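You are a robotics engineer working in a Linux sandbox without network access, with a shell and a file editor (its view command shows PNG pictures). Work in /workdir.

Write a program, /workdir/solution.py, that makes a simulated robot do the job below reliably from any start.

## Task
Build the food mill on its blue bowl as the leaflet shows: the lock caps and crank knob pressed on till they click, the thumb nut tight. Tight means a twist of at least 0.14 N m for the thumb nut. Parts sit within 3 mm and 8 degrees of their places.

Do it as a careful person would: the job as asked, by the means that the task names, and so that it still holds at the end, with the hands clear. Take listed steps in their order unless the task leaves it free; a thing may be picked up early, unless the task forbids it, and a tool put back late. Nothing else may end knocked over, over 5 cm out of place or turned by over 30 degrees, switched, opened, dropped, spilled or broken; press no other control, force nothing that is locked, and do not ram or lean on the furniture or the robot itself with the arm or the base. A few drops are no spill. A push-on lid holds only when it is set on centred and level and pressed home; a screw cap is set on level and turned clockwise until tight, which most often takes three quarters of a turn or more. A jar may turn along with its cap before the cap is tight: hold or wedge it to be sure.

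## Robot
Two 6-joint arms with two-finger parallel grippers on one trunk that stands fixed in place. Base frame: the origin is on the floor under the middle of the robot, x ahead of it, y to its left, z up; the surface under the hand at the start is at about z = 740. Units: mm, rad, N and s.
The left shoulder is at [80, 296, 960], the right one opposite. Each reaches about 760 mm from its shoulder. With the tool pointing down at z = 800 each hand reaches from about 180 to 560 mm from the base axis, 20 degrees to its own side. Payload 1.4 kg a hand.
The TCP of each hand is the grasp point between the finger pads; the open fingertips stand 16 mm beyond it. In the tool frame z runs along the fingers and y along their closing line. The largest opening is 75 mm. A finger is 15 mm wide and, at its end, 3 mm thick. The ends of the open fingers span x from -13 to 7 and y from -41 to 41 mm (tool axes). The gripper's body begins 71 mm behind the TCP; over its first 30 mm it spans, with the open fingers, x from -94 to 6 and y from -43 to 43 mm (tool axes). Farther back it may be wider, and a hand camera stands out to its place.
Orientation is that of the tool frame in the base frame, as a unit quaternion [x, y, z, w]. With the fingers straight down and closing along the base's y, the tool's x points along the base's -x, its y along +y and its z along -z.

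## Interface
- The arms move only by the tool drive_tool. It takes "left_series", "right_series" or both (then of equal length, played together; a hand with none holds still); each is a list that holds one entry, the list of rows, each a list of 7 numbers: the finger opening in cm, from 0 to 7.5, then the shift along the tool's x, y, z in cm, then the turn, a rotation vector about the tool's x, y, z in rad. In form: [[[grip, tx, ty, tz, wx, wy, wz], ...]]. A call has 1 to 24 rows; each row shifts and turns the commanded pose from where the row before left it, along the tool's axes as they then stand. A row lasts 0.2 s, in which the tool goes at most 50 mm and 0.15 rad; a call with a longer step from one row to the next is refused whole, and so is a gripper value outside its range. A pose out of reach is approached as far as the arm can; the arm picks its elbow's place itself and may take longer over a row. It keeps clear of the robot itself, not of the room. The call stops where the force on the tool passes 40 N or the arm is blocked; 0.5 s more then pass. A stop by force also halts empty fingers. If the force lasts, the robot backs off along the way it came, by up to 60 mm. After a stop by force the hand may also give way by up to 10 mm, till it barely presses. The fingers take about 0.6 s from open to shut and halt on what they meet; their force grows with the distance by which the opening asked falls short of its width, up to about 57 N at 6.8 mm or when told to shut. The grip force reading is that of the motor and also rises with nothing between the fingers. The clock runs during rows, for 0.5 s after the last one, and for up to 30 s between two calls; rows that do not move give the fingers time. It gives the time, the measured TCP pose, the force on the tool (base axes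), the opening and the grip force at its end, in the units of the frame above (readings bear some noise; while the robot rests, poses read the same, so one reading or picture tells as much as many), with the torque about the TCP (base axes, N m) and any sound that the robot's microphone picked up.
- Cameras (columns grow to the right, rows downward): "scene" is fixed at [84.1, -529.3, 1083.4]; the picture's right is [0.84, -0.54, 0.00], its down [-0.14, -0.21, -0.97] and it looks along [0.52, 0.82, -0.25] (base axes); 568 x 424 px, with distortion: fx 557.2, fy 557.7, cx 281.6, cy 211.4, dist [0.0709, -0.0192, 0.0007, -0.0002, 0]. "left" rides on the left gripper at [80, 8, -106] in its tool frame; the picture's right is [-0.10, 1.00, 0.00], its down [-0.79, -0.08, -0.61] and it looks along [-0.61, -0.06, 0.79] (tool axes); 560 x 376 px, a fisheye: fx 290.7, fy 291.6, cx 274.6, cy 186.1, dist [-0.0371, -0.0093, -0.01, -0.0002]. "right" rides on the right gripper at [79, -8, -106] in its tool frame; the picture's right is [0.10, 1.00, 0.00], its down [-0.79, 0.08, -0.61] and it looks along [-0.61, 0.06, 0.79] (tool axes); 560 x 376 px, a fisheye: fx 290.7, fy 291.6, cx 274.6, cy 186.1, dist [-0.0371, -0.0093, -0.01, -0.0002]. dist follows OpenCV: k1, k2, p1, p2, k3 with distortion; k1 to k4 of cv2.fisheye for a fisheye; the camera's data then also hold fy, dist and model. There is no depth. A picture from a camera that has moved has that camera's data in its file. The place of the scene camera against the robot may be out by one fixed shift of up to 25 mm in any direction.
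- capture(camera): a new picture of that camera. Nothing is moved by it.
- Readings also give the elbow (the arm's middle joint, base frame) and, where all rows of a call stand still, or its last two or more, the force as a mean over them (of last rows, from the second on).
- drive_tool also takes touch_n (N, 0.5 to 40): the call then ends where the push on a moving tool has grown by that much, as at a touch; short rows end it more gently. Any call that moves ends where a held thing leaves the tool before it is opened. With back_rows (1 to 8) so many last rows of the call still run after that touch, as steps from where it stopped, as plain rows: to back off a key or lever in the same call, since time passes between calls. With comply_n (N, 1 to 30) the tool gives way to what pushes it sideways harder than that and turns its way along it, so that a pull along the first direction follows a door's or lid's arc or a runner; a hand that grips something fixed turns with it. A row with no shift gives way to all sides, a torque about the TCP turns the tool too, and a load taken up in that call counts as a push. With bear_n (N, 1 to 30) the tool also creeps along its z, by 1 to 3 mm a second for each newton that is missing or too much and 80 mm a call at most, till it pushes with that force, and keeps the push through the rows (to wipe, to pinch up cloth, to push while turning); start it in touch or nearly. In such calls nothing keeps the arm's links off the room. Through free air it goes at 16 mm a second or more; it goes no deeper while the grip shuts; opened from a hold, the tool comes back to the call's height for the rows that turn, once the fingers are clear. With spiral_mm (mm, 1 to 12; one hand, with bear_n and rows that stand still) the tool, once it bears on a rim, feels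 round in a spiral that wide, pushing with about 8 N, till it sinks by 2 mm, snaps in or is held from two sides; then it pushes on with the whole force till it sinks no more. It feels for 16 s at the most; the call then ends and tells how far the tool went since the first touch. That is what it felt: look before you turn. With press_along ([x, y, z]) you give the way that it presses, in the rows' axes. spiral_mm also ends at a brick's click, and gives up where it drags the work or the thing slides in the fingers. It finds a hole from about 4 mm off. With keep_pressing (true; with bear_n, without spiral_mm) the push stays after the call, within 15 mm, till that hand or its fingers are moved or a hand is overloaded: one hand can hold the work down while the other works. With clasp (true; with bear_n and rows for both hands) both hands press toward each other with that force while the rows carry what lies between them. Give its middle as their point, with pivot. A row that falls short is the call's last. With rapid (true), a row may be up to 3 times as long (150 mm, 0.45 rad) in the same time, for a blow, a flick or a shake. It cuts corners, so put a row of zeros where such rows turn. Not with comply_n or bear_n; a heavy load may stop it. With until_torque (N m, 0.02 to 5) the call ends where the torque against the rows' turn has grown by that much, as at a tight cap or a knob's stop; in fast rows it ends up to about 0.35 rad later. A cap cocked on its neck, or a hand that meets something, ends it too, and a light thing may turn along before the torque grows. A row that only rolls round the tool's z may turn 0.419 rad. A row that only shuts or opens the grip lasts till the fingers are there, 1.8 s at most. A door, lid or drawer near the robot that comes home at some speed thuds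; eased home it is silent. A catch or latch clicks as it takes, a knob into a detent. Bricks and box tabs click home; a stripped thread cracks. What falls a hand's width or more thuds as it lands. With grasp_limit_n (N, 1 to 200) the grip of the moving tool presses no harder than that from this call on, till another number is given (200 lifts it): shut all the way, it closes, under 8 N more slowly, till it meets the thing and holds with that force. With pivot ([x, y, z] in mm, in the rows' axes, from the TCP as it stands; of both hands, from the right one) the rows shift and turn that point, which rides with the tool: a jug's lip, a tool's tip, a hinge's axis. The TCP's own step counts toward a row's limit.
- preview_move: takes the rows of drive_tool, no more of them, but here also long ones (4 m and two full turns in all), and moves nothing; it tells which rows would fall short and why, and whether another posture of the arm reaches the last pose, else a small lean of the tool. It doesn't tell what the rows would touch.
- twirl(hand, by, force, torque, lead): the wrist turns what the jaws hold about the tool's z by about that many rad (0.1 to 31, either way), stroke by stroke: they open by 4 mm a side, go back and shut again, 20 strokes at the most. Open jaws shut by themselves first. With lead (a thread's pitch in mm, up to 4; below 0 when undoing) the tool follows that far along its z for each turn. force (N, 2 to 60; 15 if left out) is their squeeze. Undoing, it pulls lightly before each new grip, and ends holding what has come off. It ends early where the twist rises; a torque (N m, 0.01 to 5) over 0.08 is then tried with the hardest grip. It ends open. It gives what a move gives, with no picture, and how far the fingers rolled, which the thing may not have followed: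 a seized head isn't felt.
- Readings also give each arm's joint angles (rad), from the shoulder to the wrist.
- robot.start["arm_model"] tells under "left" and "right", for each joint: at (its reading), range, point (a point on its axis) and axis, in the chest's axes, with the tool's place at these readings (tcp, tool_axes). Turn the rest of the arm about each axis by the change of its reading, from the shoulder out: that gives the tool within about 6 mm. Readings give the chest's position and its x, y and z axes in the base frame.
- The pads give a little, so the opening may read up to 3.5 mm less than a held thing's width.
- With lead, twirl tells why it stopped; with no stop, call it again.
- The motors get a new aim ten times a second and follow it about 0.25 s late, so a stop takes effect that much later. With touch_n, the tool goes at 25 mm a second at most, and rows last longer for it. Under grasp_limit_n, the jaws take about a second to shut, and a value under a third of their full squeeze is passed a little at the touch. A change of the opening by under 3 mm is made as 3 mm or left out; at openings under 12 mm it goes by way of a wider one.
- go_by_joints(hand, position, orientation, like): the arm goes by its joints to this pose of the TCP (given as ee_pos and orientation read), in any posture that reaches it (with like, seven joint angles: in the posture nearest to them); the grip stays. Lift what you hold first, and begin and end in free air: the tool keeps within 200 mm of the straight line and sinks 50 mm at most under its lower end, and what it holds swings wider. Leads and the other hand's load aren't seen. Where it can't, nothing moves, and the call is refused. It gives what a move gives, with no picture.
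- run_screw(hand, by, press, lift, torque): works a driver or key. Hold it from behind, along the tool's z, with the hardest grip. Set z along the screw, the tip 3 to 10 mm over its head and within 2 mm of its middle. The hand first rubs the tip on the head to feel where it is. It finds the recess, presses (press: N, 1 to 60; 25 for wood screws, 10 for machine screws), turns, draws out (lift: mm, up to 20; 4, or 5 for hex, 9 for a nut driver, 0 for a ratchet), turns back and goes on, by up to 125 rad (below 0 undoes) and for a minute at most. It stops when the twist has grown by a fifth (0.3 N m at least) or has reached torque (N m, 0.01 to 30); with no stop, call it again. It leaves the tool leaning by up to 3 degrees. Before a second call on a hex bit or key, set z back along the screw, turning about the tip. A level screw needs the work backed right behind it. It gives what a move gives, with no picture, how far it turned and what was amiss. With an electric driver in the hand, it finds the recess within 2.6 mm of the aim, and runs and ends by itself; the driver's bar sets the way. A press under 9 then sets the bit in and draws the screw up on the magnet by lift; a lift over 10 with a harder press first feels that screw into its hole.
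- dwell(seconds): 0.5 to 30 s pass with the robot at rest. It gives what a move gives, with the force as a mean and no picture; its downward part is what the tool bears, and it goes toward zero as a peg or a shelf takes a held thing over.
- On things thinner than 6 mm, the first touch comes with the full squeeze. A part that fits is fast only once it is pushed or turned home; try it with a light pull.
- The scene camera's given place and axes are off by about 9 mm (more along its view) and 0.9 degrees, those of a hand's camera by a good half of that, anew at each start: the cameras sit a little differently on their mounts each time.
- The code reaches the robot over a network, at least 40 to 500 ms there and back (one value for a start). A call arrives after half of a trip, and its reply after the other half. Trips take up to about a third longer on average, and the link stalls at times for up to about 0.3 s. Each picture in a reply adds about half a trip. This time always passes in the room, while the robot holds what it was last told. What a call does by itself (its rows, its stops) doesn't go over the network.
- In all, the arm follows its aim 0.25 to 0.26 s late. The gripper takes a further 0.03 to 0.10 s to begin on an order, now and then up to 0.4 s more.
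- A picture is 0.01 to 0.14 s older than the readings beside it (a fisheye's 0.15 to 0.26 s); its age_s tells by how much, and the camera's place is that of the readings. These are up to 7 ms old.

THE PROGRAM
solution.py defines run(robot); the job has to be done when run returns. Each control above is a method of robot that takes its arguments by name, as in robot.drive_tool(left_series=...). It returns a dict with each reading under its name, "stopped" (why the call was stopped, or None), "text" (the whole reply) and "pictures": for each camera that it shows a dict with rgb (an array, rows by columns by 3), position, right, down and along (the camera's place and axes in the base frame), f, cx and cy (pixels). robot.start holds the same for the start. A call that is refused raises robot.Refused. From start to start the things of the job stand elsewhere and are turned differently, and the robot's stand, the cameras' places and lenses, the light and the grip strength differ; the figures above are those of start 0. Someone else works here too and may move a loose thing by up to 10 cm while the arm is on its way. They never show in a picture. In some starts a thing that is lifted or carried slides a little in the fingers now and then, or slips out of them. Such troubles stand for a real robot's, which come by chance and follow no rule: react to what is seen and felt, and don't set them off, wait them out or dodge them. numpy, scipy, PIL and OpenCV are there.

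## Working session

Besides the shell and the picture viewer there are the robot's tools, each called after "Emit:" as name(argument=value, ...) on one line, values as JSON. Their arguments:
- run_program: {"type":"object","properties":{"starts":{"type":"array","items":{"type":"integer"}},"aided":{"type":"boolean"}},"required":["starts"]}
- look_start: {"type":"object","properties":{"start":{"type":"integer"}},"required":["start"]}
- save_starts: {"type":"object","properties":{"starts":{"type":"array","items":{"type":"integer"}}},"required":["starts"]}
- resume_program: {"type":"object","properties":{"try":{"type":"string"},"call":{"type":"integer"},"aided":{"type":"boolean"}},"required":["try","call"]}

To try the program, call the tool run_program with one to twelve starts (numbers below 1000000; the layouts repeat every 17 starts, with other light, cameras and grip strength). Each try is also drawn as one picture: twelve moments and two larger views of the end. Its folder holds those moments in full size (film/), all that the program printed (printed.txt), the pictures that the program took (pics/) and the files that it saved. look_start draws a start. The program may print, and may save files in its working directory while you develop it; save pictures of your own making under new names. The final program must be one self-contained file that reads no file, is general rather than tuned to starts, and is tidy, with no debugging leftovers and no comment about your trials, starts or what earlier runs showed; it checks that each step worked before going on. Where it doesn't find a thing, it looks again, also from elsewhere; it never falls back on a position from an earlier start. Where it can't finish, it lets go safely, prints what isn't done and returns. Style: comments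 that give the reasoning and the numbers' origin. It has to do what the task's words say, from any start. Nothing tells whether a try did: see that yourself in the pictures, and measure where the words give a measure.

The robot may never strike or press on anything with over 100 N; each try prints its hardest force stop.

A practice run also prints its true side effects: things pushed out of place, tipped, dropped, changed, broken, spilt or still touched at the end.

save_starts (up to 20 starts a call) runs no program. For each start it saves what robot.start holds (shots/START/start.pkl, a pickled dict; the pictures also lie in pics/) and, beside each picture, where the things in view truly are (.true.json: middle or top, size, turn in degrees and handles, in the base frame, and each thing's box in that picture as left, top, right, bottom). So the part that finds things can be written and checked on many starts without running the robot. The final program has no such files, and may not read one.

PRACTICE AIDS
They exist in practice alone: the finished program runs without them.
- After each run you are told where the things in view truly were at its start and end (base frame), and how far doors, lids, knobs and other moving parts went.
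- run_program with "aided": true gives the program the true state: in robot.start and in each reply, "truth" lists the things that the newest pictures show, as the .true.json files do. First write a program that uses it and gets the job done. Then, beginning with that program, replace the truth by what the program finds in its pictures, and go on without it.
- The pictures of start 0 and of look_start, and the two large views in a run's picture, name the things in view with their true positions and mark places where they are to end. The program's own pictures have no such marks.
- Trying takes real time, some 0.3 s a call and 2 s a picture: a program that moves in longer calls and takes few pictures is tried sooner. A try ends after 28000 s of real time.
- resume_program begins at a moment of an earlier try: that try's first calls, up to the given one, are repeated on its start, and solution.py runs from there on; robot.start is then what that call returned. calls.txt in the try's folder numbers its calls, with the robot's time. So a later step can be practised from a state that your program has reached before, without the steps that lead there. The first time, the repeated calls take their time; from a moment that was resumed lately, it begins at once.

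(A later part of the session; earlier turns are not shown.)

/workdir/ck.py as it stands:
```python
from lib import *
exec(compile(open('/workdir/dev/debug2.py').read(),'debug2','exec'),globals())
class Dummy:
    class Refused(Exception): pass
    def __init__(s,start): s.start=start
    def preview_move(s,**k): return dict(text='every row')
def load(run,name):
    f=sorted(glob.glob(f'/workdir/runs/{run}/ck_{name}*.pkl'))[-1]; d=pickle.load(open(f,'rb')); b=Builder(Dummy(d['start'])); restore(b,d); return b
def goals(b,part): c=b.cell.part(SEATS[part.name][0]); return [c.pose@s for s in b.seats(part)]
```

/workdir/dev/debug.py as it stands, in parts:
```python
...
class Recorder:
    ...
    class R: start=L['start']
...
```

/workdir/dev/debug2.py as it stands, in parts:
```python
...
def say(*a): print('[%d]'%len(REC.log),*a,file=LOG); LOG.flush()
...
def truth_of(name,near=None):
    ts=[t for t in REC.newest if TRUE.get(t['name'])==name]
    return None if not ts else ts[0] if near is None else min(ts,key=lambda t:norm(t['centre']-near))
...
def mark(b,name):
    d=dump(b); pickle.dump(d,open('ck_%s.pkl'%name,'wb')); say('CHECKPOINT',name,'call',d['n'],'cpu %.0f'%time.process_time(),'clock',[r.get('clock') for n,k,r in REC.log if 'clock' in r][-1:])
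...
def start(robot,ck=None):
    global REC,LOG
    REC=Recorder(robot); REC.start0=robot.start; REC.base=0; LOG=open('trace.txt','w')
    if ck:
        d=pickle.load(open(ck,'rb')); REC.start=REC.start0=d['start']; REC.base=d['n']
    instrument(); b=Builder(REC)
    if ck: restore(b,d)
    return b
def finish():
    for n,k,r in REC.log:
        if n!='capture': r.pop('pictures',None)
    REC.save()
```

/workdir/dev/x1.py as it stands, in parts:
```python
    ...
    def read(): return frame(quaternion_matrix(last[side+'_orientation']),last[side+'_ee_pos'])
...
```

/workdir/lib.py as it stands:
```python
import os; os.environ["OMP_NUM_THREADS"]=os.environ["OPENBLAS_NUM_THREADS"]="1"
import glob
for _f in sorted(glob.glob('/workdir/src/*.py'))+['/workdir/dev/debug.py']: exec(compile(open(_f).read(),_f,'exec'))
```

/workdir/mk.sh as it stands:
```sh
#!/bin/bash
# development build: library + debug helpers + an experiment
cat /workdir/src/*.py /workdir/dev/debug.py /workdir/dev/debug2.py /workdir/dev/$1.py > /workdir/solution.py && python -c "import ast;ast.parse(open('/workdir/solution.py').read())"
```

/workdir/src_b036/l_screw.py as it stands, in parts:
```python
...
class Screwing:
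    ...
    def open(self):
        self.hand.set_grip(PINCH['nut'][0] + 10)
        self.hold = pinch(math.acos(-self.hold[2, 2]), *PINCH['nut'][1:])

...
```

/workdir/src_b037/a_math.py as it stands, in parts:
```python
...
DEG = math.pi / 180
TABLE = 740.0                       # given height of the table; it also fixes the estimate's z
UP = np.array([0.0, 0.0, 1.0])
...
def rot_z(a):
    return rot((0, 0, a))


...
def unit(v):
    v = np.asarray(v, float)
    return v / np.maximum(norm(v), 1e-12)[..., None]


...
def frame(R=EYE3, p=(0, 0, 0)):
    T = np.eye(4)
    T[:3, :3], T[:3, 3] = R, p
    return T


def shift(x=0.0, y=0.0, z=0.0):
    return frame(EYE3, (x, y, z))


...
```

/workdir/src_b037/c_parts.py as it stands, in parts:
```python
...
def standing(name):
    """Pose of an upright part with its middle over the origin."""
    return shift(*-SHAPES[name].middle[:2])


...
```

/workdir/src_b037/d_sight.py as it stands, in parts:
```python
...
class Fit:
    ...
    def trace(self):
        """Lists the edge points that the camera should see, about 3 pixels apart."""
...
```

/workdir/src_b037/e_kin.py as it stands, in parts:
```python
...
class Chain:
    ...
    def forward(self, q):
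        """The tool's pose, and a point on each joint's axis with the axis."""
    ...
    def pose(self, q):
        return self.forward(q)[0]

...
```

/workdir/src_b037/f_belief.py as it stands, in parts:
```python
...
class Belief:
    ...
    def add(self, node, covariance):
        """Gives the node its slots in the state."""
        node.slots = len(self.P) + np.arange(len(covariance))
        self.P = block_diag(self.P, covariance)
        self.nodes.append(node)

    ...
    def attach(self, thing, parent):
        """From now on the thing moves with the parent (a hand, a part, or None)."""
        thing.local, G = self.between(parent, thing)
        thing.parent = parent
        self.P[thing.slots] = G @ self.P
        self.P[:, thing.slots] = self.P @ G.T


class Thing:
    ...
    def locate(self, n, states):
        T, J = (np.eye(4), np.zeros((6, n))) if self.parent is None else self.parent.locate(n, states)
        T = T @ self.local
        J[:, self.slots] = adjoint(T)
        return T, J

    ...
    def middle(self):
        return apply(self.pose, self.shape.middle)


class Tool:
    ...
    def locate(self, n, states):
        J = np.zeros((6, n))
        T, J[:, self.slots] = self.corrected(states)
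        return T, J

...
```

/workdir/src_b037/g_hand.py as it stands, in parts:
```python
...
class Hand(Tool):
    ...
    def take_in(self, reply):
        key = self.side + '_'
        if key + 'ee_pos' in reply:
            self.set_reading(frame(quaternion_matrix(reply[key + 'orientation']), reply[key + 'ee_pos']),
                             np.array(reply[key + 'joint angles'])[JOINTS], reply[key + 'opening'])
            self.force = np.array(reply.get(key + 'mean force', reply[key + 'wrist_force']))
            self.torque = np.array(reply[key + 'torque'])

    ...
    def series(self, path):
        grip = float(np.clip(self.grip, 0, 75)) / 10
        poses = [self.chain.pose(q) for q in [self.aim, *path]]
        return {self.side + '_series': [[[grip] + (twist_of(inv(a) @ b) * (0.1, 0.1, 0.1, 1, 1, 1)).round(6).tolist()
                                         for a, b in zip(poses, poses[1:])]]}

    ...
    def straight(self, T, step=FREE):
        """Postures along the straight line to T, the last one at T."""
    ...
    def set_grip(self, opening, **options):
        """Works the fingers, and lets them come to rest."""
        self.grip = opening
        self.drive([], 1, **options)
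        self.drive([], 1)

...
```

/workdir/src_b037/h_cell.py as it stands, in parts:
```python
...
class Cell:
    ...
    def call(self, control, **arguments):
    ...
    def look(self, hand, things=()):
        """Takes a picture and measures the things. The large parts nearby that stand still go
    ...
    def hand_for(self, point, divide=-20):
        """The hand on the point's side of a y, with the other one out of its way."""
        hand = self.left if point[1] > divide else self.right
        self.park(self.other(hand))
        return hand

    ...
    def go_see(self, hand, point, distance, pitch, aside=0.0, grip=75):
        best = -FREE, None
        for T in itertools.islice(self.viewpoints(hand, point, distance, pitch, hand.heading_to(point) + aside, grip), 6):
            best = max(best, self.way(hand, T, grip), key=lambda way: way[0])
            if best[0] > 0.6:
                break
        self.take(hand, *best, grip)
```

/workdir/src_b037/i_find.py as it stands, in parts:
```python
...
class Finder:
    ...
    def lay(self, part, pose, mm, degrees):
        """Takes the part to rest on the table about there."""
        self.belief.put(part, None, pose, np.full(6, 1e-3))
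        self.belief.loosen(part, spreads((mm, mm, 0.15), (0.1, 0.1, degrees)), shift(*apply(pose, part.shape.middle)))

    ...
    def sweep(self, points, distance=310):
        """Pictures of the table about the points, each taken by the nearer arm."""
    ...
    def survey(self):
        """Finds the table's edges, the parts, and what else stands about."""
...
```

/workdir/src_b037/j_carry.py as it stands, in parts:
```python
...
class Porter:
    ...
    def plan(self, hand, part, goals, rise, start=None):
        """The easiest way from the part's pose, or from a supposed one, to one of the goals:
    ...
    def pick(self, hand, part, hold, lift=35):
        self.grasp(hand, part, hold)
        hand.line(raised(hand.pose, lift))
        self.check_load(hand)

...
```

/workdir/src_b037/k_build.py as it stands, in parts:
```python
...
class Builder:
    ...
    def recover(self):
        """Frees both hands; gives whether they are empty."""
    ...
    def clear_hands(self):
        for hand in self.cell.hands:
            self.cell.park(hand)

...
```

```bash
cd /workdir && ls runs/037_start66 runs/037_start66/film; cat lg.py; python lg.py 037_start66 104 128 | cut -c1-220
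```

```text
runs/037_start66:
calls.txt
ck_1_23.pkl
ck_2_144.pkl
ck_2_189.pkl
ck_2_77.pkl
ck_2_94.pkl
ck_end.pkl
film
film.png
log.pkl
ov
pics
printed.txt
solution.py
trace.txt

runs/037_start66/film:
00_0s.png
01_17s.png
02_54s.png
03_70s.png
04_92s.png
05_116s.png
06_143s.png
07_185s.png
08_219s.png
09_260s.png
10_324s.png
11_365s.png
import pickle,sys,re
L=pickle.load(open(f'/workdir/runs/{sys.argv[1]}/log.pkl','rb'))['log']
a=int(sys.argv[2]); b=int(sys.argv[3]) if len(sys.argv)>3 else None
for i,(n,k,r) in list(enumerate(L))[a:b]:
    if n=='capture': print(i,n,k['camera']); continue
    side='right' if 'right_series' in k or k.get('hand')=='right' else 'left'
    rows=k.get(side+'_series',[[]])[0]
    extra=[l for l in r['text'].split('\n') if not re.match(r'(left_|right_|chest|clock|left joints|right joints|stops so far)',l)]
    print(i,n,side,len(rows),{x:y for x,y in k.items() if 'series' not in x},r.get('clock'),r.get(side+'_ee_pos'),'F',r.get(side+'_mean force',r.get(side+'_wrist_force')),'o',r.get(side+'_opening'),r.get(side+'_grip_force'),extra or '')
104 capture right
105 capture right
106 drive_tool right 6 {} 175.4 [333.1, -305.6, 929.8] F [-2.3, -0.3, -0.4] o 74.9 0.1 
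107 drive_tool left 24 {} 184.6 [421.0, -28.6, 892.1] F [-3.1, 2.2, -0.5] o 44.8 0.1 
108 drive_tool left 23 {} 189.9 [312.8, -237.6, 830.0] F [2.17, 1.13, 1.85] o 44.8 0.0 ['the left forearm leant on something, up to 5 N']
109 capture left
110 drive_tool left 5 {} 191.9 [290.3, -232.3, 789.3] F [-0.38, -0.11, 1.23] o 34.6 0.0 ['the left forearm leant on something, up to 8 N']
111 capture left
112 capture left
113 drive_tool left 5 {} 194.3 [300.6, -227.4, 774.9] F [-0.11, -0.8, 0.4] o 34.6 0.0 
114 drive_tool left 3 {} 195.6 [303.0, -232.0, 779.9] F [-1.84, 3.85, 0.2] o 34.6 0.2 
115 drive_tool left 3 {} 196.9 [303.1, -229.5, 777.6] F [0.27, -0.92, 0.72] o 34.6 0.1 
116 drive_tool left 1 {'grasp_limit_n': 200} 198.0 [303.4, -229.5, 777.6] F [-0.6, 0.46, 1.37] o 10.6 58.9 
117 drive_tool left 1 {} 198.9 [303.4, -229.6, 777.6] F [-0.79, 1.17, 1.14] o 10.6 59.0 
118 drive_tool left 4 {} 200.4 [300.9, -216.1, 797.1] F [-0.84, 0.41, -3.47] o 10.6 58.8 ['the left forearm leant on something, up to 12 N']
119 capture left
120 capture left
121 capture left
122 drive_tool left 2 {} 203.7 [300.1, -211.8, 795.8] F [-1.2, 0.4, -1.0] o 10.6 58.3 ['the left forearm leant on something, up to 6 N']
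123 drive_tool left 10 {} 206.4 [298.6, -211.3, 881.2] F [-1.06, 0.79, -4.25] o 10.6 58.9 ['the left forearm leant on something, up to 14 N']
124 drive_tool left 17 {} 211.6 [292.7, -217.1, 933.9] F [0.3, -0.7, -0.4] o 10.6 59.8 
125 drive_tool left 16 {} 215.0 [323.7, -265.5, 874.1] F [-2.2, 4.0, 2.9] o 10.6 59.2 ['stopped in row 14 (right hand): the force on the tool passed its limit at 40 N (the readings are from after the stop) (hand on the o
126 drive_tool left 2 {} 216.1 [323.6, -265.7, 874.3] F [-2.26, 5.99, 3.45] o 10.6 59.2 
127 drive_tool left 10 {} 218.8 [322.1, -263.6, 956.7] F [-1.62, 4.81, -1.3] o 10.6 58.9 
```

View /workdir/runs/037_start66/film.png

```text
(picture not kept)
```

```bash
cd /workdir && cat > t71.py <<'E'
from ck import *
L=pickle.load(open('runs/037_start66/log.pkl','rb'))
b=load('037_start66','2_94'); c=b.cell
for i in (106,108,110,113,118,123,124,125):
    n,k,r=L['log'][i]
    for h in c.hands: h.take_in(r)
    for h in c.hands:
        if h.side=='right' and i not in (106,125): continue
        T,p,a=h.chain.forward(h.state.q); print(i,h.side[0],'q',h.state.q.round(2),'pts',p.round(0).tolist(),'tcp',T[:3,3].round(0),'cam',h.camera.pose[:3,3].round(0), 'elb',r.get(h.side+'_elbow'))
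print([ (p.name,p.middle.round(0).tolist()) for p in c.parts])
E
python t71.py
```

```text
106 l q [ 0.03 -0.03  2.06  0.88  1.56  0.02] pts [[60.0, 300.0, 919.0], [80.0, 299.0, 960.0], [71.0, 299.0, 1224.0], [318.0, 291.0, 1171.0], [374.0, 289.0, 1109.0], [344.0, 290.0, 1065.0]] tcp [332. 288. 927.] cam [ 232.  298. 1014.] elb [70.8, 300.0, 1223.8]
106 r q [-0.06 -0.02  2.03  0.9   1.51  0.01] pts [[60.0, -300.0, 919.0], [80.0, -301.0, 960.0], [75.0, -301.0, 1224.0], [322.0, -316.0, 1174.0], [377.0, -319.0, 1110.0], [346.0, -315.0, 1067.0]] tcp [ 333. -306.  930.] cam [ 240. -313. 1014.] elb [75.2, -301.0, 1224.0]
108 l q [1.2  1.02 0.99 0.55 1.97 0.61] pts [[60.0, 300.0, 919.0], [67.0, 281.0, 960.0], [149.0, 71.0, 1098.0], [238.0, -159.0, 1048.0], [265.0, -228.0, 1008.0], [272.0, -209.0, 959.0]] tcp [ 313. -238.  830.] cam [ 213. -151.  857.] elb [148.8, 71.1, 1098.1]
110 l q [1.22 1.03 1.12 0.44 1.89 0.53] pts [[60.0, 300.0, 919.0], [67.0, 281.0, 960.0], [146.0, 69.0, 1096.0], [229.0, -155.0, 1012.0], [254.0, -223.0, 970.0], [259.0, -204.0, 921.0]] tcp [ 290. -232.  789.] cam [ 202. -134.  825.] elb [146.1, 69.1, 1095.1]
113 l q [1.2  1.04 1.16 0.36 1.89 0.51] pts [[60.0, 300.0, 919.0], [67.0, 281.0, 960.0], [150.0, 69.0, 1093.0], [235.0, -148.0, 996.0], [262.0, -216.0, 955.0], [267.0, -198.0, 906.0]] tcp [ 301. -227.  775.] cam [ 209. -129.  808.] elb [150.0, 68.9, 1093.0]
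118 l q [1.19 1.   1.12 0.49 1.88 0.5 ] pts [[60.0, 300.0, 919.0], [67.0, 281.0, 960.0], [150.0, 75.0, 1102.0], [240.0, -148.0, 1023.0], [266.0, -214.0, 979.0], [270.0, -194.0, 930.0]] tcp [ 301. -216.  797.] cam [ 211. -120.  837.] elb [149.9, 74.9, 1101.9]
123 l q [1.19 0.92 0.93 0.78 1.88 0.49] pts [[60.0, 300.0, 919.0], [67.0, 281.0, 960.0], [146.0, 86.0, 1120.0], [240.0, -147.0, 1109.0], [266.0, -213.0, 1063.0], [269.0, -192.0, 1015.0]] tcp [ 299. -211.  881.] cam [ 210. -115.  924.] elb [146.1, 86.1, 1120.0]
124 l q [1.2  0.8  0.97 0.76 1.89 0.5 ] pts [[60.0, 300.0, 919.0], [67.0, 281.0, 960.0], [135.0, 104.0, 1143.0], [226.0, -132.0, 1152.0], [252.0, -201.0, 1114.0], [258.0, -185.0, 1064.0]] tcp [ 293. -217.  934.] cam [ 204. -117.  964.] elb [135.2, 104.0, 1143.0]
125 l q [1.2  0.94 1.05 0.36 1.97 0.55] pts [[60.0, 300.0, 919.0], [67.0, 281.0, 960.0], [144.0, 82.0, 1115.0], [233.0, -150.0, 1068.0], [262.0, -225.0, 1043.0], [273.0, -215.0, 992.0]] tcp [ 324. -265.  874.] cam [ 225. -171.  876.] elb [144.0, 81.8, 1115.0]
125 r q [-0.07 -0.    2.04  0.79  1.72 -0.03] pts [[60.0, -300.0, 919.0], [80.0, -302.0, 960.0], [79.0, -301.0, 1224.0], [324.0, -320.0, 1168.0], [384.0, -324.0, 1110.0], [357.0, -327.0, 1064.0]] tcp [ 354. -349.  928.] cam [ 255. -335. 1005.] elb [79.1, -301.0, 1224.0]
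[('bowl', [481.0, 94.0, 771.0]), ('hopper', [481.0, 94.0, 830.0]), ('disc', [316.0, -214.0, 754.0]), ('rotor', [549.0, -84.0, 790.0]), ('spring', [386.0, -28.0, 750.0]), ('collar', [296.0, 336.0, 745.0]), ('bridge', [483.0, -134.0, 746.0]), ('cap', [289.0, 18.0, 748.0]), ('cap', [282.0, 126.0, 748.0]), ('crank', [399.0, 301.0, 753.0]), ('nut', [243.0, -101.0, 751.0]), ('knob', [330.0, -69.0, 750.0])]
```

View /workdir/runs/037_start66/film/10_324s.png

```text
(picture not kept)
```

```bash
cd /workdir && cat > t72.py <<'E'
import pickle,glob,os,numpy as np
for f in sorted(glob.glob('runs/0[2-3]*/trace.txt')):
    t=open(f).read()
    if 'left the tool' in t or 'slipped out' in t:
        run=os.path.dirname(f); L=pickle.load(open(run+'/log.pkl','rb'))['log']
        lines=t.split('\n')
        for i,(n,k,r) in enumerate(L):
            if 'left the tool' in str(r.get('stopped')):
                pk=[l for l in lines if ' pick ' in l and int(l[1:l.index(']')])<=i][-1]
                print(run,i,r['stopped'][:30],r.get('left_ee_pos'),r.get('heard'),'|',pk[:110])
                name=pk.split()[5]
                for n2,k2,r2 in L[i+1:i+60]:
                    ts=[x for x in r2.get('truth',[]) if x['name'].endswith(name) or x['name'].startswith('rotor s') and name=='spring']
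                    if ts and n2=='capture': print('     ->',[(x['centre'],x['tilt'],x['yaw']) for x in ts]); break
print(len(glob.glob('runs/0[2-3]*/trace.txt')))
E
timeout 500 python t72.py; grep -h "picked" runs/03[67]*/trace.txt | wc -l; grep -H "picked" runs/03[67]*/trace.txt | awk '{print}' | sed -E 's/.*start([0-9]+).*slid/\1/' | tr -d '[]' | awk '{if (sqrt($2*$2+$3*$3+$4*$4)>3.5 || sqrt($5*$5+$6*$6+$7*$7)>4) print}' | wc -l
```

```text
runs/028_start36 152 stopped in row 6 (left hand):  [454.2, 75.9, 892.9] None | [143]  pick left pitch 22 disc est [382.7  61.6 754.4] y15 t0.0 z740.1 true [382  63 754] y-60 t0 z740
     -> [([393.0, 53.0, 754.0], 0, -56.0)]
runs/028_start39 638 stopped in row 4 (left hand):  [329.4, 262.7, 791.4] None | [631]  pick left pitch 22 crank est [350.2 278.4 752.6] y43 t0.2 z739.9 true [350 283 753] y42 t0 z740
     -> [([357.0, 279.0, 753.0], 0, 43.0)]
runs/028_start39 663 stopped in row 4 (left hand):  [335.7, 259.1, 790.4] None | [654]  pick left pitch 22 crank est [353.7 273.  752.8] y43 t0.0 z740.0 true [357 279 753] y43 t0 z740
     -> [([360.0, 274.0, 753.0], 0, 51.0)]
runs/034_start45 5016 stopped in row 7 (left hand):  [388.8, 52.8, 966.2] thud | [5005]  pick left pitch 22 knob est [383.2  56.3 750.9] y59 t89.9 z750.8 true [386  58 751] y-31 t89 z735
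     -> [([442.0, 125.0, 751.0], 90, -30.0)]
runs/036_start46 104 stopped in row 5 (right hand): [331.0, 290.6, 924.7] None | [90]  pick right pitch 30 disc est [ 657.  -168.8  754. ] y-1 t0.3 z739.8 true [ 657 -167  754] y-37 t0 z740
     -> [([610.0, -136.0, 754.0], 0, -32.0)]
runs/036_start46 723 stopped in row 7 (left hand):  [419.4, 373.3, 866.7] None | [711]  pick left pitch 38 crank est [345.6 406.9 753. ] y-108 t0.0 z740.0 true [346 402 753] y-108 t0 z740
     -> [([463.0, 408.0, 753.0], 0, 77.0)]
runs/036_start46 751 stopped in row 6 (left hand):  [536.7, 292.5, 863.8] None | [740]  pick left pitch 22 crank est [463.  410.9 753. ] y78 t0.0 z740.0 true [463 408 753] y77 t0 z740
     -> [([561.0, 262.0, 753.0], 0, -45.0)]
runs/037_start58 1036 stopped in row 6 (left hand):  [406.7, 486.8, 843.2] None | [1021]  pick left pitch 22 knob est [387.2 489.5 750.9] y19 t90.0 z750.9 true [390 483 751] y-162 t88 z739
     -> [([473.0, 498.0, 751.0], 90, 114.0)]
runs/037_start64 372 stopped in row 7 (left hand):  [471.8, -97.4, 910.2] None | [358]  pick left pitch 40 bridge est [483.8 -96.1 745.3] y10 t0.1 z740.3 true [478 -90 745] y-169 t0 z740
     -> [([453.0, -72.0, 751.0], 90, -170.0)]
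runs/037_start68 264 stopped in row 5 (left hand):  [350.6, 421.3, 903.5] None | [253]  pick left pitch 22 spring est [355.3 416.7 749.9] y0 t0.0 z740.0 true [348 419 750] y7 t0 z740
     -> [([348.0, 388.0, 750.0], 180, -44.0)]
47
292
31
```

```bash
cd /workdir && cat > t73.py <<'E'
from ck import *
seen=set()
for run in sorted(glob.glob('runs/03[67]_*')):
    s=int(run.split('start')[1])
    if s%17 in seen: continue
    seen.add(s%17)
    try: b=load(run[5:],'1_')
    except Exception as e: print(run,e); continue
    c=b.cell
    print('L%d'%(s%17),s,'front %.0f wall %.0f'%(c.front,c.wall),'bowl',c.parts[0].middle[:2].round(0),' '.join('%s(%.0f,%.0f)'%(p.name,*p.middle[:2]) for p in c.parts if p.middle[1]<-90))
E
timeout 500 python t73.py; grep -c "pick right" runs/03[67]*/trace.txt | grep -v ":0"
```

```text
L12 46 front 300 wall 495 bowl [561. 146.] disc(656,-168) bridge(513,-105)
L13 47 front 300 wall 492 bowl [553. 142.] disc(639,-139) spring(351,-169) bridge(478,-90)
L14 48 front 265 wall 458 bowl [515. 123.] disc(642,-180) bridge(414,-157) cap(462,-253)
L15 49 front 232 wall 422 bowl [481.  92.] disc(315,-216) bridge(484,-135) nut(244,-102)
L16 50 front 268 wall 528 bowl [516. 190.] bridge(327,-113) nut(560,-132)
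L0 51 front 262 wall 598 bowl [525. 252.] 
L1 52 front 300 wall 492 bowl [515. 149.] disc(659,-117) bridge(425,-144) nut(384,-109)
L2 53 front 298 wall 492 bowl [562. 147.] disc(654,-118) nut(527,-173)
L3 54 front 372 wall 495 bowl [529. 227.] disc(714,-169) bridge(444,-102) cap(441,-177)
L4 55 front 340 wall 532 bowl [564. 209.] disc(637,-106) bridge(404,-102)
L5 56 front 305 wall 492 bowl [540. 164.] disc(657,-144) nut(357,-118)
L6 57 front 300 wall 495 bowl [535. 149.] disc(616,-155) cap(516,-163) cap(487,-139) nut(491,-201)
L7 58 front 230 wall 562 bowl [488. 224.] cap(475,-101)
L8 59 front 268 wall 455 bowl [514. 116.] disc(571,-170) spring(423,-224) collar(301,-193)
L9 60 front 232 wall 420 bowl [490.  74.] disc(586,-212) spring(517,-114) bridge(333,-215) cap(393,-132)
L10 61 front 232 wall 420 bowl [463.  69.] disc(606,-202) rotor(527,-113) spring(420,-126) bridge(355,-191)
L11 62 front 302 wall 492 bowl [538. 150.] disc(640,-145)
runs/036_start46/trace.txt:4
runs/036_start47/trace.txt:1
runs/036_start48/trace.txt:2
runs/036_start51/trace.txt:1
runs/036_start52/trace.txt:3
runs/036_start53/trace.txt:2
runs/036_start54/trace.txt:2
runs/036_start55/trace.txt:3
runs/036_start56/trace.txt:1
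runs/036_start57/trace.txt:2
runs/037_start58/trace.txt:1
runs/037_start59/trace.txt:1
runs/037_start60/trace.txt:2
runs/037_start61/trace.txt:2
runs/037_start62/trace.txt:1
runs/037_start63/trace.txt:2
runs/037_start64/trace.txt:1
runs/037_start65/trace.txt:2
runs/037_start68/trace.txt:1
runs/037_start69/trace.txt:2
```

```bash
cd /workdir && cat > dev/x19.py <<'E'
def run(robot):
    b=start(robot); c=b.cell; P=b.porter; rng=np.random.default_rng(int(robot.start['left_ee_pos'][0]*10))
    try:
        b.finder.survey()
        for p in c.parts[3:]+c.parts[1:3]:
            try:
                P.locate(p)
                hand=c.hand_for(p.middle,-60)
                hold=P.plan(hand,p,[p.pose],45)[1]
                if hold is None: say('NOHOLD',p.name); continue
                P.pick(hand,p,hold)
                way=unit((np.array([460,100,0])-p.middle)*(1,1,0))*rng.uniform(10,40)+UP*rng.uniform(50,120)
                T=shift(*way)@hand.pose
                path=hand.straight(T,25); path+=hand.straight(shift(*way*0.4)@T)[-1:]
                rows=hand.series(path); R=rows[hand.side+'_series'][0]; o=hand.state.opening
                for r in R[max(1,len(R)-3):]: r[0]=min(7.5,o/10+0.6)
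                c.call('drive_tool',**rows); hand.aim=hand.state.q; hand.load=None; b.belief.attach(p,None); hand.set_grip(70)
                x,y=p.middle[:2]; b.finder.lay(p,shift(x,y,TABLE)@standing(p.name),3,3)
                n0=len(REC.log); b.finder.sweep([(x,y),(x+60,y+50),(x-50,y-50)],270)
                t=truth_of(p.name,p.middle)
                say('DROP',p.name,'from',(x.round(),y.round()),'h %.0f'%(35+way[2]),t and (t['centre'],t['tilt'],t['yaw']),'views',n0,len(REC.log))
                if t:
                    b.finder.lay(p,shift(*t['centre'][:2],TABLE)@frame(rot_z(t['yaw']*DEG))@standing(p.name),3,3)
                    if t['tilt']>10:
                        hand=c.hand_for(p.middle); n0=len(REC.log)
                        for pitch,aside in ((10,0),(25,50),(25,-50)):
                            c.go_see(hand,np.array(t['centre']),190,pitch*DEG,aside*DEG); c.look(hand)
                        say('CLOSE',p.name,n0,len(REC.log))
                mark(b,'drop%d'%c.parts.index(p))
            except Setback as e:
                b.recover()
        b.clear_hands()
    except Exception as e:
        import traceback; traceback.print_exc(file=LOG); print('FAILED',repr(e))
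    finally: mark(b,'end'); finish()
E
./mk.sh x19
```

```text
(no output)
```

Emit:
run_program(starts=[17,21,24,28,29,33,18,22], aided=true)

```text
start 17: the program ran to its end; ended at 395 s after 480 calls; force stops 0; side effects: none; picture: runs/038_start17/film.png
truly, at the start (base frame, mm): mill bowl middle [525.0, 252.0, 771.0], turned -91.0 degrees; mill hopper middle [553.0, 457.0, 786.0], turned -79.0 degrees; sieve disc middle [614.0, -77.0, 754.0], turned -123.0 degrees; mill rotor middle [570.0, 109.0, 790.0], turned -51.0 degrees; rotor spring middle [348.0, 418.0, 750.0], turned 7.0 degrees; spring collar middle [342.0, 238.0, 745.0], turned -31.0 degrees; mill bridge middle [449.0, -15.0, 745.0], turned 49.0 degrees; mill crank middle [382.0, 536.0, 753.0], turned 162.0 degrees; lock cap middle [413.0, 93.0, 748.0], turned 126.0 degrees; lock cap middle [384.0, 294.0, 748.0], turned 119.0 degrees; thumb nut middle [409.0, 190.0, 751.0], turned 179.0 degrees; crank knob middle [300.0, 105.0, 751.0], turned -149.0 degrees; green tin lid middle [321.0, -325.0, 746.0], turned -91.0 degrees; chili tin middle [406.0, -326.0, 764.0], turned -91.0 degrees; orange tin lid middle [322.0, -245.0, 746.0], turned -91.0 degrees; spacer tube middle [318.0, -545.0, 765.0], turned -91.0 degrees
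truly, at the end (base frame, mm): mill bowl middle [525.0, 252.0, 771.0], turned -91.0 degrees; mill hopper middle [518.0, 441.0, 786.0], turned -65.0 degrees; sieve disc middle [609.0, -67.0, 754.0], turned -122.0 degrees; mill rotor middle [568.0, 109.0, 790.0], turned -51.0 degrees; rotor spring middle [361.0, 415.0, 750.0], turned 7.0 degrees; spring collar middle [357.0, 227.0, 745.0], turned 166.0 degrees; mill bridge middle [460.0, 9.0, 745.0], turned 49.0 degrees; mill crank middle [388.0, 532.0, 753.0], turned 162.0 degrees; lock cap middle [418.0, 90.0, 748.0], turned 125.0 degrees; lock cap middle [388.0, 291.0, 748.0], turned 119.0 degrees; thumb nut middle [420.0, 181.0, 751.0], turned 179.0 degrees; crank knob middle [299.0, 103.0, 751.0], turned -148.0 degrees; green tin lid middle [321.0, -325.0, 746.0], turned -91.0 degrees; chili tin middle [406.0, -326.0, 764.0], turned -91.0 degrees; orange tin lid middle [322.0, -245.0, 746.0], turned -91.0 degrees; thyme tin middle [407.0, -246.0, 764.0], turned -91.0 degrees

start 21: the program ran to its end; ended at 502 s after 486 calls; force stops 0; side effects: none; picture: runs/038_start21/film.png
truly, at the start (base frame, mm): mill bowl middle [561.0, 209.0, 771.0], turned -68.0 degrees; mill hopper middle [624.0, 386.0, 786.0], turned -79.0 degrees; sieve disc middle [636.0, -104.0, 754.0], turned 42.0 degrees; mill rotor middle [495.0, -54.0, 790.0], turned -135.0 degrees; rotor spring middle [502.0, 317.0, 750.0], turned 2.0 degrees; spring collar middle [494.0, 79.0, 745.0], turned -9.0 degrees; mill bridge middle [404.0, -101.0, 745.0], turned 138.0 degrees; mill crank middle [410.0, 323.0, 753.0], turned -44.0 degrees; lock cap middle [415.0, 51.0, 748.0], turned -160.0 degrees; lock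 cap middle [558.0, -2.0, 748.0], turned -54.0 degrees; thumb nut middle [465.0, 137.0, 751.0], turned -6.0 degrees; crank knob middle [512.0, 28.0, 751.0], turned 144.0 degrees; red tin lid middle [394.0, -235.0, 746.0], turned -91.0 degrees; annatto tin middle [479.0, -237.0, 764.0], turned -91.0 degrees; orange tin lid middle [393.0, -315.0, 746.0], turned -91.0 degrees; thyme tin middle [478.0, -317.0, 764.0], turned -91.0 degrees
truly, at the end (base frame, mm): mill bowl middle [561.0, 209.0, 771.0], turned -68.0 degrees; mill hopper middle [617.0, 374.0, 786.0], turned -57.0 degrees; sieve disc middle [636.0, -102.0, 754.0], turned 39.0 degrees; mill rotor middle [492.0, -44.0, 790.0], turned -134.0 degrees; rotor spring middle [521.0, 308.0, 748.0], turned 83.0 degrees; spring collar middle [493.0, 77.0, 745.0], turned -10.0 degrees; mill bridge middle [411.0, -83.0, 745.0], turned 136.0 degrees; mill crank middle [410.0, 316.0, 753.0], turned -133.0 degrees; lock cap middle [419.0, 48.0, 748.0], turned -159.0 degrees; lock cap middle [556.0, -2.0, 748.0], turned -54.0 degrees; thumb nut middle [420.0, 174.0, 751.0], turned 16.0 degrees; crank knob middle [510.0, 28.0, 751.0], turned -127.0 degrees; orange tin lid middle [393.0, -315.0, 746.0], turned -91.0 degrees; red tin lid middle [394.0, -235.0, 746.0], turned -91.0 degrees; green tin lid middle [392.0, -395.0, 746.0], turned -91.0 degrees; thyme tin middle [478.0, -317.0, 764.0], turned -91.0 degrees

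start 24: the program ran to its end; ended at 609 s after 559 calls; force stops 0; side effects: none; picture: runs/038_start24/film.png
truly, at the start (base frame, mm): mill bowl middle [488.0, 225.0, 771.0], turned -104.0 degrees; mill hopper middle [546.0, 453.0, 786.0], turned 45.0 degrees; sieve disc middle [574.0, -86.0, 754.0], turned 67.0 degrees; mill rotor middle [528.0, 81.0, 790.0], turned -51.0 degrees; rotor spring middle [313.0, 345.0, 750.0], turned -172.0 degrees; spring collar middle [399.0, 399.0, 745.0], turned -108.0 degrees; mill bridge middle [410.0, 3.0, 745.0], turned -101.0 degrees; mill crank middle [420.0, 349.0, 753.0], turned 55.0 degrees; lock cap middle [477.0, -100.0, 748.0], turned 41.0 degrees; lock cap middle [262.0, 109.0, 748.0], turned 75.0 degrees; thumb nut middle [345.0, 111.0, 751.0], turned 18.0 degrees; crank knob middle [390.0, 483.0, 751.0], turned -162.0 degrees; red tin lid middle [288.0, -200.0, 746.0], turned -91.0 degrees; annatto tin middle [373.0, -201.0, 764.0], turned -91.0 degrees; orange tin lid middle [287.0, -280.0, 746.0], turned -91.0 degrees; thyme tin middle [372.0, -281.0, 764.0], turned -91.0 degrees
truly, at the end (base frame, mm): mill bowl middle [488.0, 225.0, 771.0], turned -104.0 degrees; mill hopper middle [547.0, 427.0, 786.0], turned 22.0 degrees; sieve disc middle [575.0, -87.0, 754.0], turned 67.0 degrees; mill rotor middle [522.0, 74.0, 790.0], turned -55.0 degrees; rotor spring middle [330.0, 332.0, 750.0], turned -174.0 degrees; spring collar middle [419.0, 395.0, 745.0], turned -110.0 degrees; mill bridge middle [423.0, 12.0, 745.0], turned -101.0 degrees; mill crank middle [459.0, 309.0, 750.0], turned 52.0 degrees; lock cap middle [481.0, -93.0, 748.0], turned 41.0 degrees; lock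 cap middle [313.0, 81.0, 748.0], turned 6.0 degrees; thumb nut middle [374.0, 102.0, 751.0], turned 19.0 degrees; crank knob middle [394.0, 472.0, 751.0], turned -73.0 degrees; thyme tin middle [372.0, -281.0, 764.0], turned -91.0 degrees; chili tin middle [371.0, -361.0, 764.0], turned -91.0 degrees; orange tin lid middle [287.0, -280.0, 746.0], turned -91.0 degrees; green tin lid middle [286.0, -360.0, 746.0], turned -91.0 degrees

start 28: the program ran to its end; ended at 436 s after 490 calls; force stops 0; side effects: none; picture: runs/038_start28/film.png
truly, at the start (base frame, mm): mill bowl middle [538.0, 150.0, 771.0], turned -89.0 degrees; mill hopper middle [586.0, 352.0, 786.0], turned -72.0 degrees; sieve disc middle [640.0, -144.0, 754.0], turned -39.0 degrees; mill rotor middle [603.0, 0.0, 790.0], turned -54.0 degrees; rotor spring middle [453.0, 257.0, 750.0], turned -30.0 degrees; spring collar middle [327.0, 281.0, 745.0], turned -25.0 degrees; mill bridge middle [474.0, -70.0, 745.0], turned 26.0 degrees; mill crank middle [415.0, 304.0, 753.0], turned 59.0 degrees; lock cap middle [389.0, 241.0, 748.0], turned -160.0 degrees; lock cap middle [322.0, 121.0, 748.0], turned -25.0 degrees; thumb nut middle [397.0, 115.0, 751.0], turned 94.0 degrees; crank knob middle [337.0, 66.0, 751.0], turned -65.0 degrees; red tin lid middle [359.0, -271.0, 746.0], turned -91.0 degrees; annatto tin middle [444.0, -272.0, 764.0], turned -91.0 degrees; orange tin lid middle [358.0, -351.0, 746.0], turned -91.0 degrees; thyme tin middle [443.0, -352.0, 764.0], turned -91.0 degrees
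truly, at the end (base frame, mm): mill bowl middle [538.0, 150.0, 771.0], turned -89.0 degrees; mill hopper middle [547.0, 322.0, 786.0], turned -72.0 degrees; sieve disc middle [636.0, -142.0, 754.0], turned -40.0 degrees; mill rotor middle [591.0, 8.0, 790.0], turned -54.0 degrees; rotor spring middle [464.0, 241.0, 750.0], turned -32.0 degrees; spring collar middle [389.0, 262.0, 751.0], turned 91.0 degrees; mill bridge middle [482.0, -47.0, 745.0], turned 26.0 degrees; mill crank middle [403.0, 297.0, 753.0], turned 113.0 degrees; lock cap middle [396.0, 234.0, 748.0], turned -160.0 degrees; lock cap middle [372.0, -25.0, 748.0], turned -34.0 degrees; thumb nut middle [413.0, 110.0, 751.0], turned 94.0 degrees; crank knob middle [375.0, 53.0, 751.0], turned -162.0 degrees; red tin lid middle [359.0, -271.0, 746.0], turned -91.0 degrees; orange tin lid middle [358.0, -351.0, 746.0], turned -91.0 degrees; annatto tin middle [444.0, -272.0, 764.0], turned -91.0 degrees; thyme tin middle [443.0, -352.0, 764.0], turned -91.0 degrees

start 29: the program ran to its end; ended at 471 s after 557 calls; force stops 0; side effects: none; picture: runs/038_start29/film.png
truly, at the start (base frame, mm): mill bowl middle [560.0, 146.0, 771.0], turned -91.0 degrees; mill hopper middle [549.0, 383.0, 786.0], turned -131.0 degrees; sieve disc middle [656.0, -167.0, 754.0], turned -37.0 degrees; mill rotor middle [376.0, 51.0, 790.0], turned 71.0 degrees; rotor spring middle [466.0, 242.0, 750.0], turned 162.0 degrees; spring collar middle [435.0, 287.0, 745.0], turned -84.0 degrees; mill bridge middle [513.0, -104.0, 745.0], turned -141.0 degrees; mill crank middle [346.0, 402.0, 753.0], turned -108.0 degrees; lock cap middle [412.0, 214.0, 748.0], turned -113.0 degrees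; lock cap middle [588.0, 1.0, 748.0], turned -108.0 degrees; thumb nut middle [522.0, 18.0, 751.0], turned 35.0 degrees; crank knob middle [346.0, 324.0, 751.0], turned -122.0 degrees; red tin lid middle [359.0, -271.0, 746.0], turned -91.0 degrees; annatto tin middle [444.0, -272.0, 764.0], turned -91.0 degrees; orange tin lid middle [358.0, -351.0, 746.0], turned -91.0 degrees; thyme tin middle [443.0, -352.0, 764.0], turned -91.0 degrees
truly, at the end (base frame, mm): mill bowl middle [560.0, 146.0, 771.0], turned -91.0 degrees; mill hopper middle [561.0, 402.0, 786.0], turned -131.0 degrees; sieve disc middle [656.0, -168.0, 754.0], turned -37.0 degrees; mill rotor middle [468.0, 62.0, 790.0], turned 106.0 degrees; rotor spring middle [482.0, 238.0, 750.0], turned 162.0 degrees; spring collar middle [449.0, 283.0, 745.0], turned -83.0 degrees; mill bridge middle [475.0, -47.0, 745.0], turned -146.0 degrees; mill crank middle [366.0, 381.0, 753.0], turned -112.0 degrees; lock cap middle [429.0, 207.0, 748.0], turned -113.0 degrees; lock cap middle [583.0, 3.0, 748.0], turned -107.0 degrees; thumb nut middle [515.0, 26.0, 751.0], turned 35.0 degrees; crank knob middle [363.0, 312.0, 751.0], turned -123.0 degrees; red tin lid middle [359.0, -271.0, 746.0], turned -91.0 degrees; orange tin lid middle [358.0, -351.0, 746.0], turned -91.0 degrees; annatto tin middle [444.0, -272.0, 764.0], turned -91.0 degrees; thyme tin middle [443.0, -352.0, 764.0], turned -91.0 degrees

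start 33: the program ran to its end; ended at 412 s after 497 calls; force stops 0; side effects: none; picture: runs/038_start33/film.png
truly, at the start (base frame, mm): mill bowl middle [515.0, 191.0, 771.0], turned -112.0 degrees; mill hopper middle [461.0, 423.0, 786.0], turned -58.0 degrees; sieve disc middle [449.0, -2.0, 754.0], turned 161.0 degrees; mill rotor middle [584.0, 15.0, 790.0], turned -47.0 degrees; rotor spring middle [340.0, 28.0, 750.0], turned -4.0 degrees; spring collar middle [348.0, 214.0, 745.0], turned -105.0 degrees; mill bridge middle [329.0, -112.0, 745.0], turned -147.0 degrees; mill crank middle [371.0, 128.0, 753.0], turned 162.0 degrees; lock cap middle [360.0, 64.0, 748.0], turned -82.0 degrees; lock cap middle [311.0, -3.0, 748.0], turned -27.0 degrees; thumb nut middle [561.0, -130.0, 751.0], turned 154.0 degrees; crank knob middle [325.0, 279.0, 751.0], turned 156.0 degrees; red tin lid middle [324.0, -235.0, 746.0], turned -91.0 degrees; annatto tin middle [409.0, -237.0, 764.0], turned -91.0 degrees; orange tin lid middle [322.0, -315.0, 746.0], turned -91.0 degrees; thyme tin middle [407.0, -317.0, 764.0], turned -91.0 degrees
truly, at the end (base frame, mm): mill bowl middle [515.0, 191.0, 771.0], turned -112.0 degrees; mill hopper middle [455.0, 397.0, 786.0], turned -55.0 degrees; sieve disc middle [448.0, -2.0, 754.0], turned 161.0 degrees; mill rotor middle [570.0, 24.0, 790.0], turned -47.0 degrees; rotor spring middle [395.0, -39.0, 748.0], turned -147.0 degrees; spring collar middle [387.0, 194.0, 745.0], turned -108.0 degrees; mill bridge middle [342.0, -97.0, 745.0], turned -169.0 degrees; mill crank middle [386.0, 122.0, 753.0], turned 164.0 degrees; lock cap middle [395.0, 67.0, 748.0], turned -81.0 degrees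; lock cap middle [324.0, -3.0, 748.0], turned -27.0 degrees; thumb nut middle [561.0, -129.0, 751.0], turned 154.0 degrees; crank knob middle [324.0, 281.0, 751.0], turned 156.0 degrees; orange tin lid middle [322.0, -315.0, 746.0], turned -91.0 degrees; thyme tin middle [407.0, -317.0, 764.0], turned -91.0 degrees; red tin lid middle [324.0, -235.0, 746.0], turned -91.0 degrees; annatto tin middle [409.0, -237.0, 764.0], turned -91.0 degrees

start 18: the program ran to its end; ended at 616 s after 506 calls; force stops 0; side effects: none; picture: runs/038_start18/film.png
truly, at the start (base frame, mm): mill bowl middle [517.0, 151.0, 771.0], turned -95.0 degrees; mill hopper middle [565.0, 402.0, 786.0], turned 151.0 degrees; sieve disc middle [661.0, -114.0, 754.0], turned 120.0 degrees; mill rotor middle [565.0, -28.0, 790.0], turned -34.0 degrees; rotor spring middle [371.0, 309.0, 750.0], turned 60.0 degrees; spring collar middle [420.0, 287.0, 745.0], turned -24.0 degrees; mill bridge middle [427.0, -141.0, 745.0], turned 49.0 degrees; mill crank middle [360.0, 448.0, 753.0], turned -118.0 degrees; lock cap middle [476.0, 21.0, 748.0], turned 60.0 degrees; lock cap middle [336.0, 255.0, 748.0], turned 20.0 degrees; thumb nut middle [386.0, -106.0, 751.0], turned -135.0 degrees; crank knob middle [358.0, 53.0, 751.0], turned 75.0 degrees; green tin lid middle [356.0, -431.0, 746.0], turned -91.0 degrees; orange tin lid middle [358.0, -351.0, 746.0], turned -91.0 degrees; chili tin middle [441.0, -432.0, 764.0], turned -91.0 degrees; thyme tin middle [443.0, -352.0, 764.0], turned -91.0 degrees
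truly, at the end (base frame, mm): mill bowl middle [517.0, 151.0, 771.0], turned -95.0 degrees; mill hopper middle [545.0, 369.0, 786.0], turned 146.0 degrees; sieve disc middle [653.0, -107.0, 754.0], turned 121.0 degrees; mill rotor middle [583.0, 17.0, 790.0], turned -24.0 degrees; rotor spring middle [394.0, 296.0, 750.0], turned 60.0 degrees; spring collar middle [436.0, 273.0, 745.0], turned -25.0 degrees; mill bridge middle [429.0, -120.0, 745.0], turned 38.0 degrees; mill crank middle [367.0, 450.0, 753.0], turned -110.0 degrees; lock cap middle [483.0, 24.0, 748.0], turned 61.0 degrees; lock cap middle [433.0, 204.0, 748.0], turned -45.0 degrees; thumb nut middle [400.0, -88.0, 751.0], turned -134.0 degrees; crank knob middle [357.0, 56.0, 751.0], turned 164.0 degrees; red tin lid middle [359.0, -271.0, 746.0], turned -91.0 degrees; orange tin lid middle [358.0, -351.0, 746.0], turned -91.0 degrees; annatto tin middle [444.0, -272.0, 764.0], turned -91.0 degrees; thyme tin middle [443.0, -352.0, 764.0], turned -91.0 degrees

start 22: the program ran to its end; ended at 672 s after 527 calls; force stops 0; side effects: none; picture: runs/038_start22/film.png
truly, at the start (base frame, mm): mill bowl middle [539.0, 165.0, 771.0], turned -91.0 degrees; mill hopper middle [480.0, 399.0, 786.0], turned -154.0 degrees; sieve disc middle [656.0, -142.0, 754.0], turned 159.0 degrees; mill rotor middle [609.0, 1.0, 790.0], turned -47.0 degrees; rotor spring middle [398.0, 203.0, 750.0], turned 82.0 degrees; spring collar middle [324.0, 353.0, 745.0], turned 41.0 degrees; mill bridge middle [451.0, -49.0, 745.0], turned -106.0 degrees; mill crank middle [350.0, 283.0, 753.0], turned 42.0 degrees; lock cap middle [365.0, 111.0, 748.0], turned -169.0 degrees; lock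 cap middle [348.0, -31.0, 748.0], turned -107.0 degrees; thumb nut middle [357.0, -118.0, 751.0], turned -101.0 degrees; crank knob middle [334.0, 78.0, 751.0], turned 105.0 degrees; green tin lid middle [356.0, -431.0, 746.0], turned -91.0 degrees; orange tin lid middle [358.0, -351.0, 746.0], turned -91.0 degrees; chili tin middle [441.0, -432.0, 764.0], turned -91.0 degrees; thyme tin middle [443.0, -352.0, 764.0], turned -91.0 degrees
truly, at the end (base frame, mm): mill bowl middle [539.0, 165.0, 771.0], turned -91.0 degrees; mill hopper middle [483.0, 387.0, 786.0], turned -157.0 degrees; sieve disc middle [655.0, -141.0, 754.0], turned 159.0 degrees; mill rotor middle [591.0, -88.0, 790.0], turned -74.0 degrees; rotor spring middle [473.0, 161.0, 748.0], turned 75.0 degrees; spring collar middle [359.0, 340.0, 745.0], turned 39.0 degrees; mill bridge middle [431.0, -44.0, 745.0], turned -65.0 degrees; mill crank middle [361.0, 261.0, 753.0], turned 171.0 degrees; lock cap middle [397.0, 101.0, 748.0], turned -170.0 degrees; lock cap middle [364.0, -23.0, 748.0], turned -106.0 degrees; thumb nut middle [374.0, -104.0, 751.0], turned -101.0 degrees; crank knob middle [333.0, 93.0, 751.0], turned 21.0 degrees; red tin lid middle [359.0, -271.0, 746.0], turned -91.0 degrees; orange tin lid middle [358.0, -351.0, 746.0], turned -91.0 degrees; annatto tin middle [444.0, -272.0, 764.0], turned -91.0 degrees; thyme tin middle [443.0, -352.0, 764.0], turned -91.0 degrees
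```

```bash
cd /workdir && grep -h "DROP" runs/038*/trace.txt | awk '{n=$3; if (match($0,/\], [0-9]+,/)) t=substr($0,RSTART+3,RLENGTH-4); else t="?"; a[n]=a[n]" "t} END{for (k in a) print k, a[k]}'; grep -E "SETBACK|NOHOLD|Error|!!|tight|SEARCH" runs/038*/trace.txt | grep -v "heard" | cut -c1-220 | sed 's/runs.038_//; s/.trace.txt//'; grep -B1 CLOSE runs/038*/trace.txt | grep -E "CLOSE" | sed 's/runs.038_//; s/.trace.txt//'
```

```text
rotor  0 0 0 0 0 0 0
cap  0 0 0 88 0 0 0 0 0 180 0 90 0 0 0 0
hopper  0 0 0 0 0 0 0
nut  0 0 65 0 0 0 0
knob  90 90 89 88
crank  0 0 0 0 90 0 0 0
bridge  0 0 0 180 0 0 0 0
disc  0 0 0 0 0 0
spring  0 0 90 90 0 0 0 90
collar  180 0 0 0 0 90 0 0
start17:[252] SETBACK a pose is out of the left arm's reach
start18:[260] SETBACK a pose is out of the left arm's reach
start21:[256] SETBACK a pose is out of the left arm's reach
start21:[314]   !! ['stopped in row 4 (right hand): the held thing left the tool; the commanded pose is now the measured one']
start21:[314] SETBACK the right arm was stopped: stopped in row 4 (right hand): the held thing left the tool; the commanded pose is now the measured one
start22:[25] SEARCH rotor
start22:[42] SETBACK a pose is out of the right arm's reach
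start24:[309]  tight way left 0.62
start24:[314]  tight way left 0.71
start24:[360] SETBACK a pose is out of the right arm's reach
start29:[40] SEARCH rotor
start29:[336] SETBACK the hopper is not where it was seen
start33:[236] SETBACK a pose is out of the right arm's reach
start33:[271] SETBACK a pose is out of the left arm's reach
start17:[107] CLOSE collar 100 107
start18:[189] CLOSE cap 181 189
start21:[80] CLOSE spring 71 80
start21:[241] CLOSE nut 234 241
start22:[91] CLOSE spring 83 91
start22:[156] CLOSE bridge 146 156
start22:[295] CLOSE knob 286 295
start24:[210] CLOSE cap 201 210
start24:[246] CLOSE crank 236 246
start24:[318] CLOSE knob 306 318
start28:[102] CLOSE collar 94 102
start28:[185] CLOSE cap 177 185
start28:[271] CLOSE knob 264 271
start29:[327] CLOSE knob 319 327
start33:[86] CLOSE spring 77 86
```

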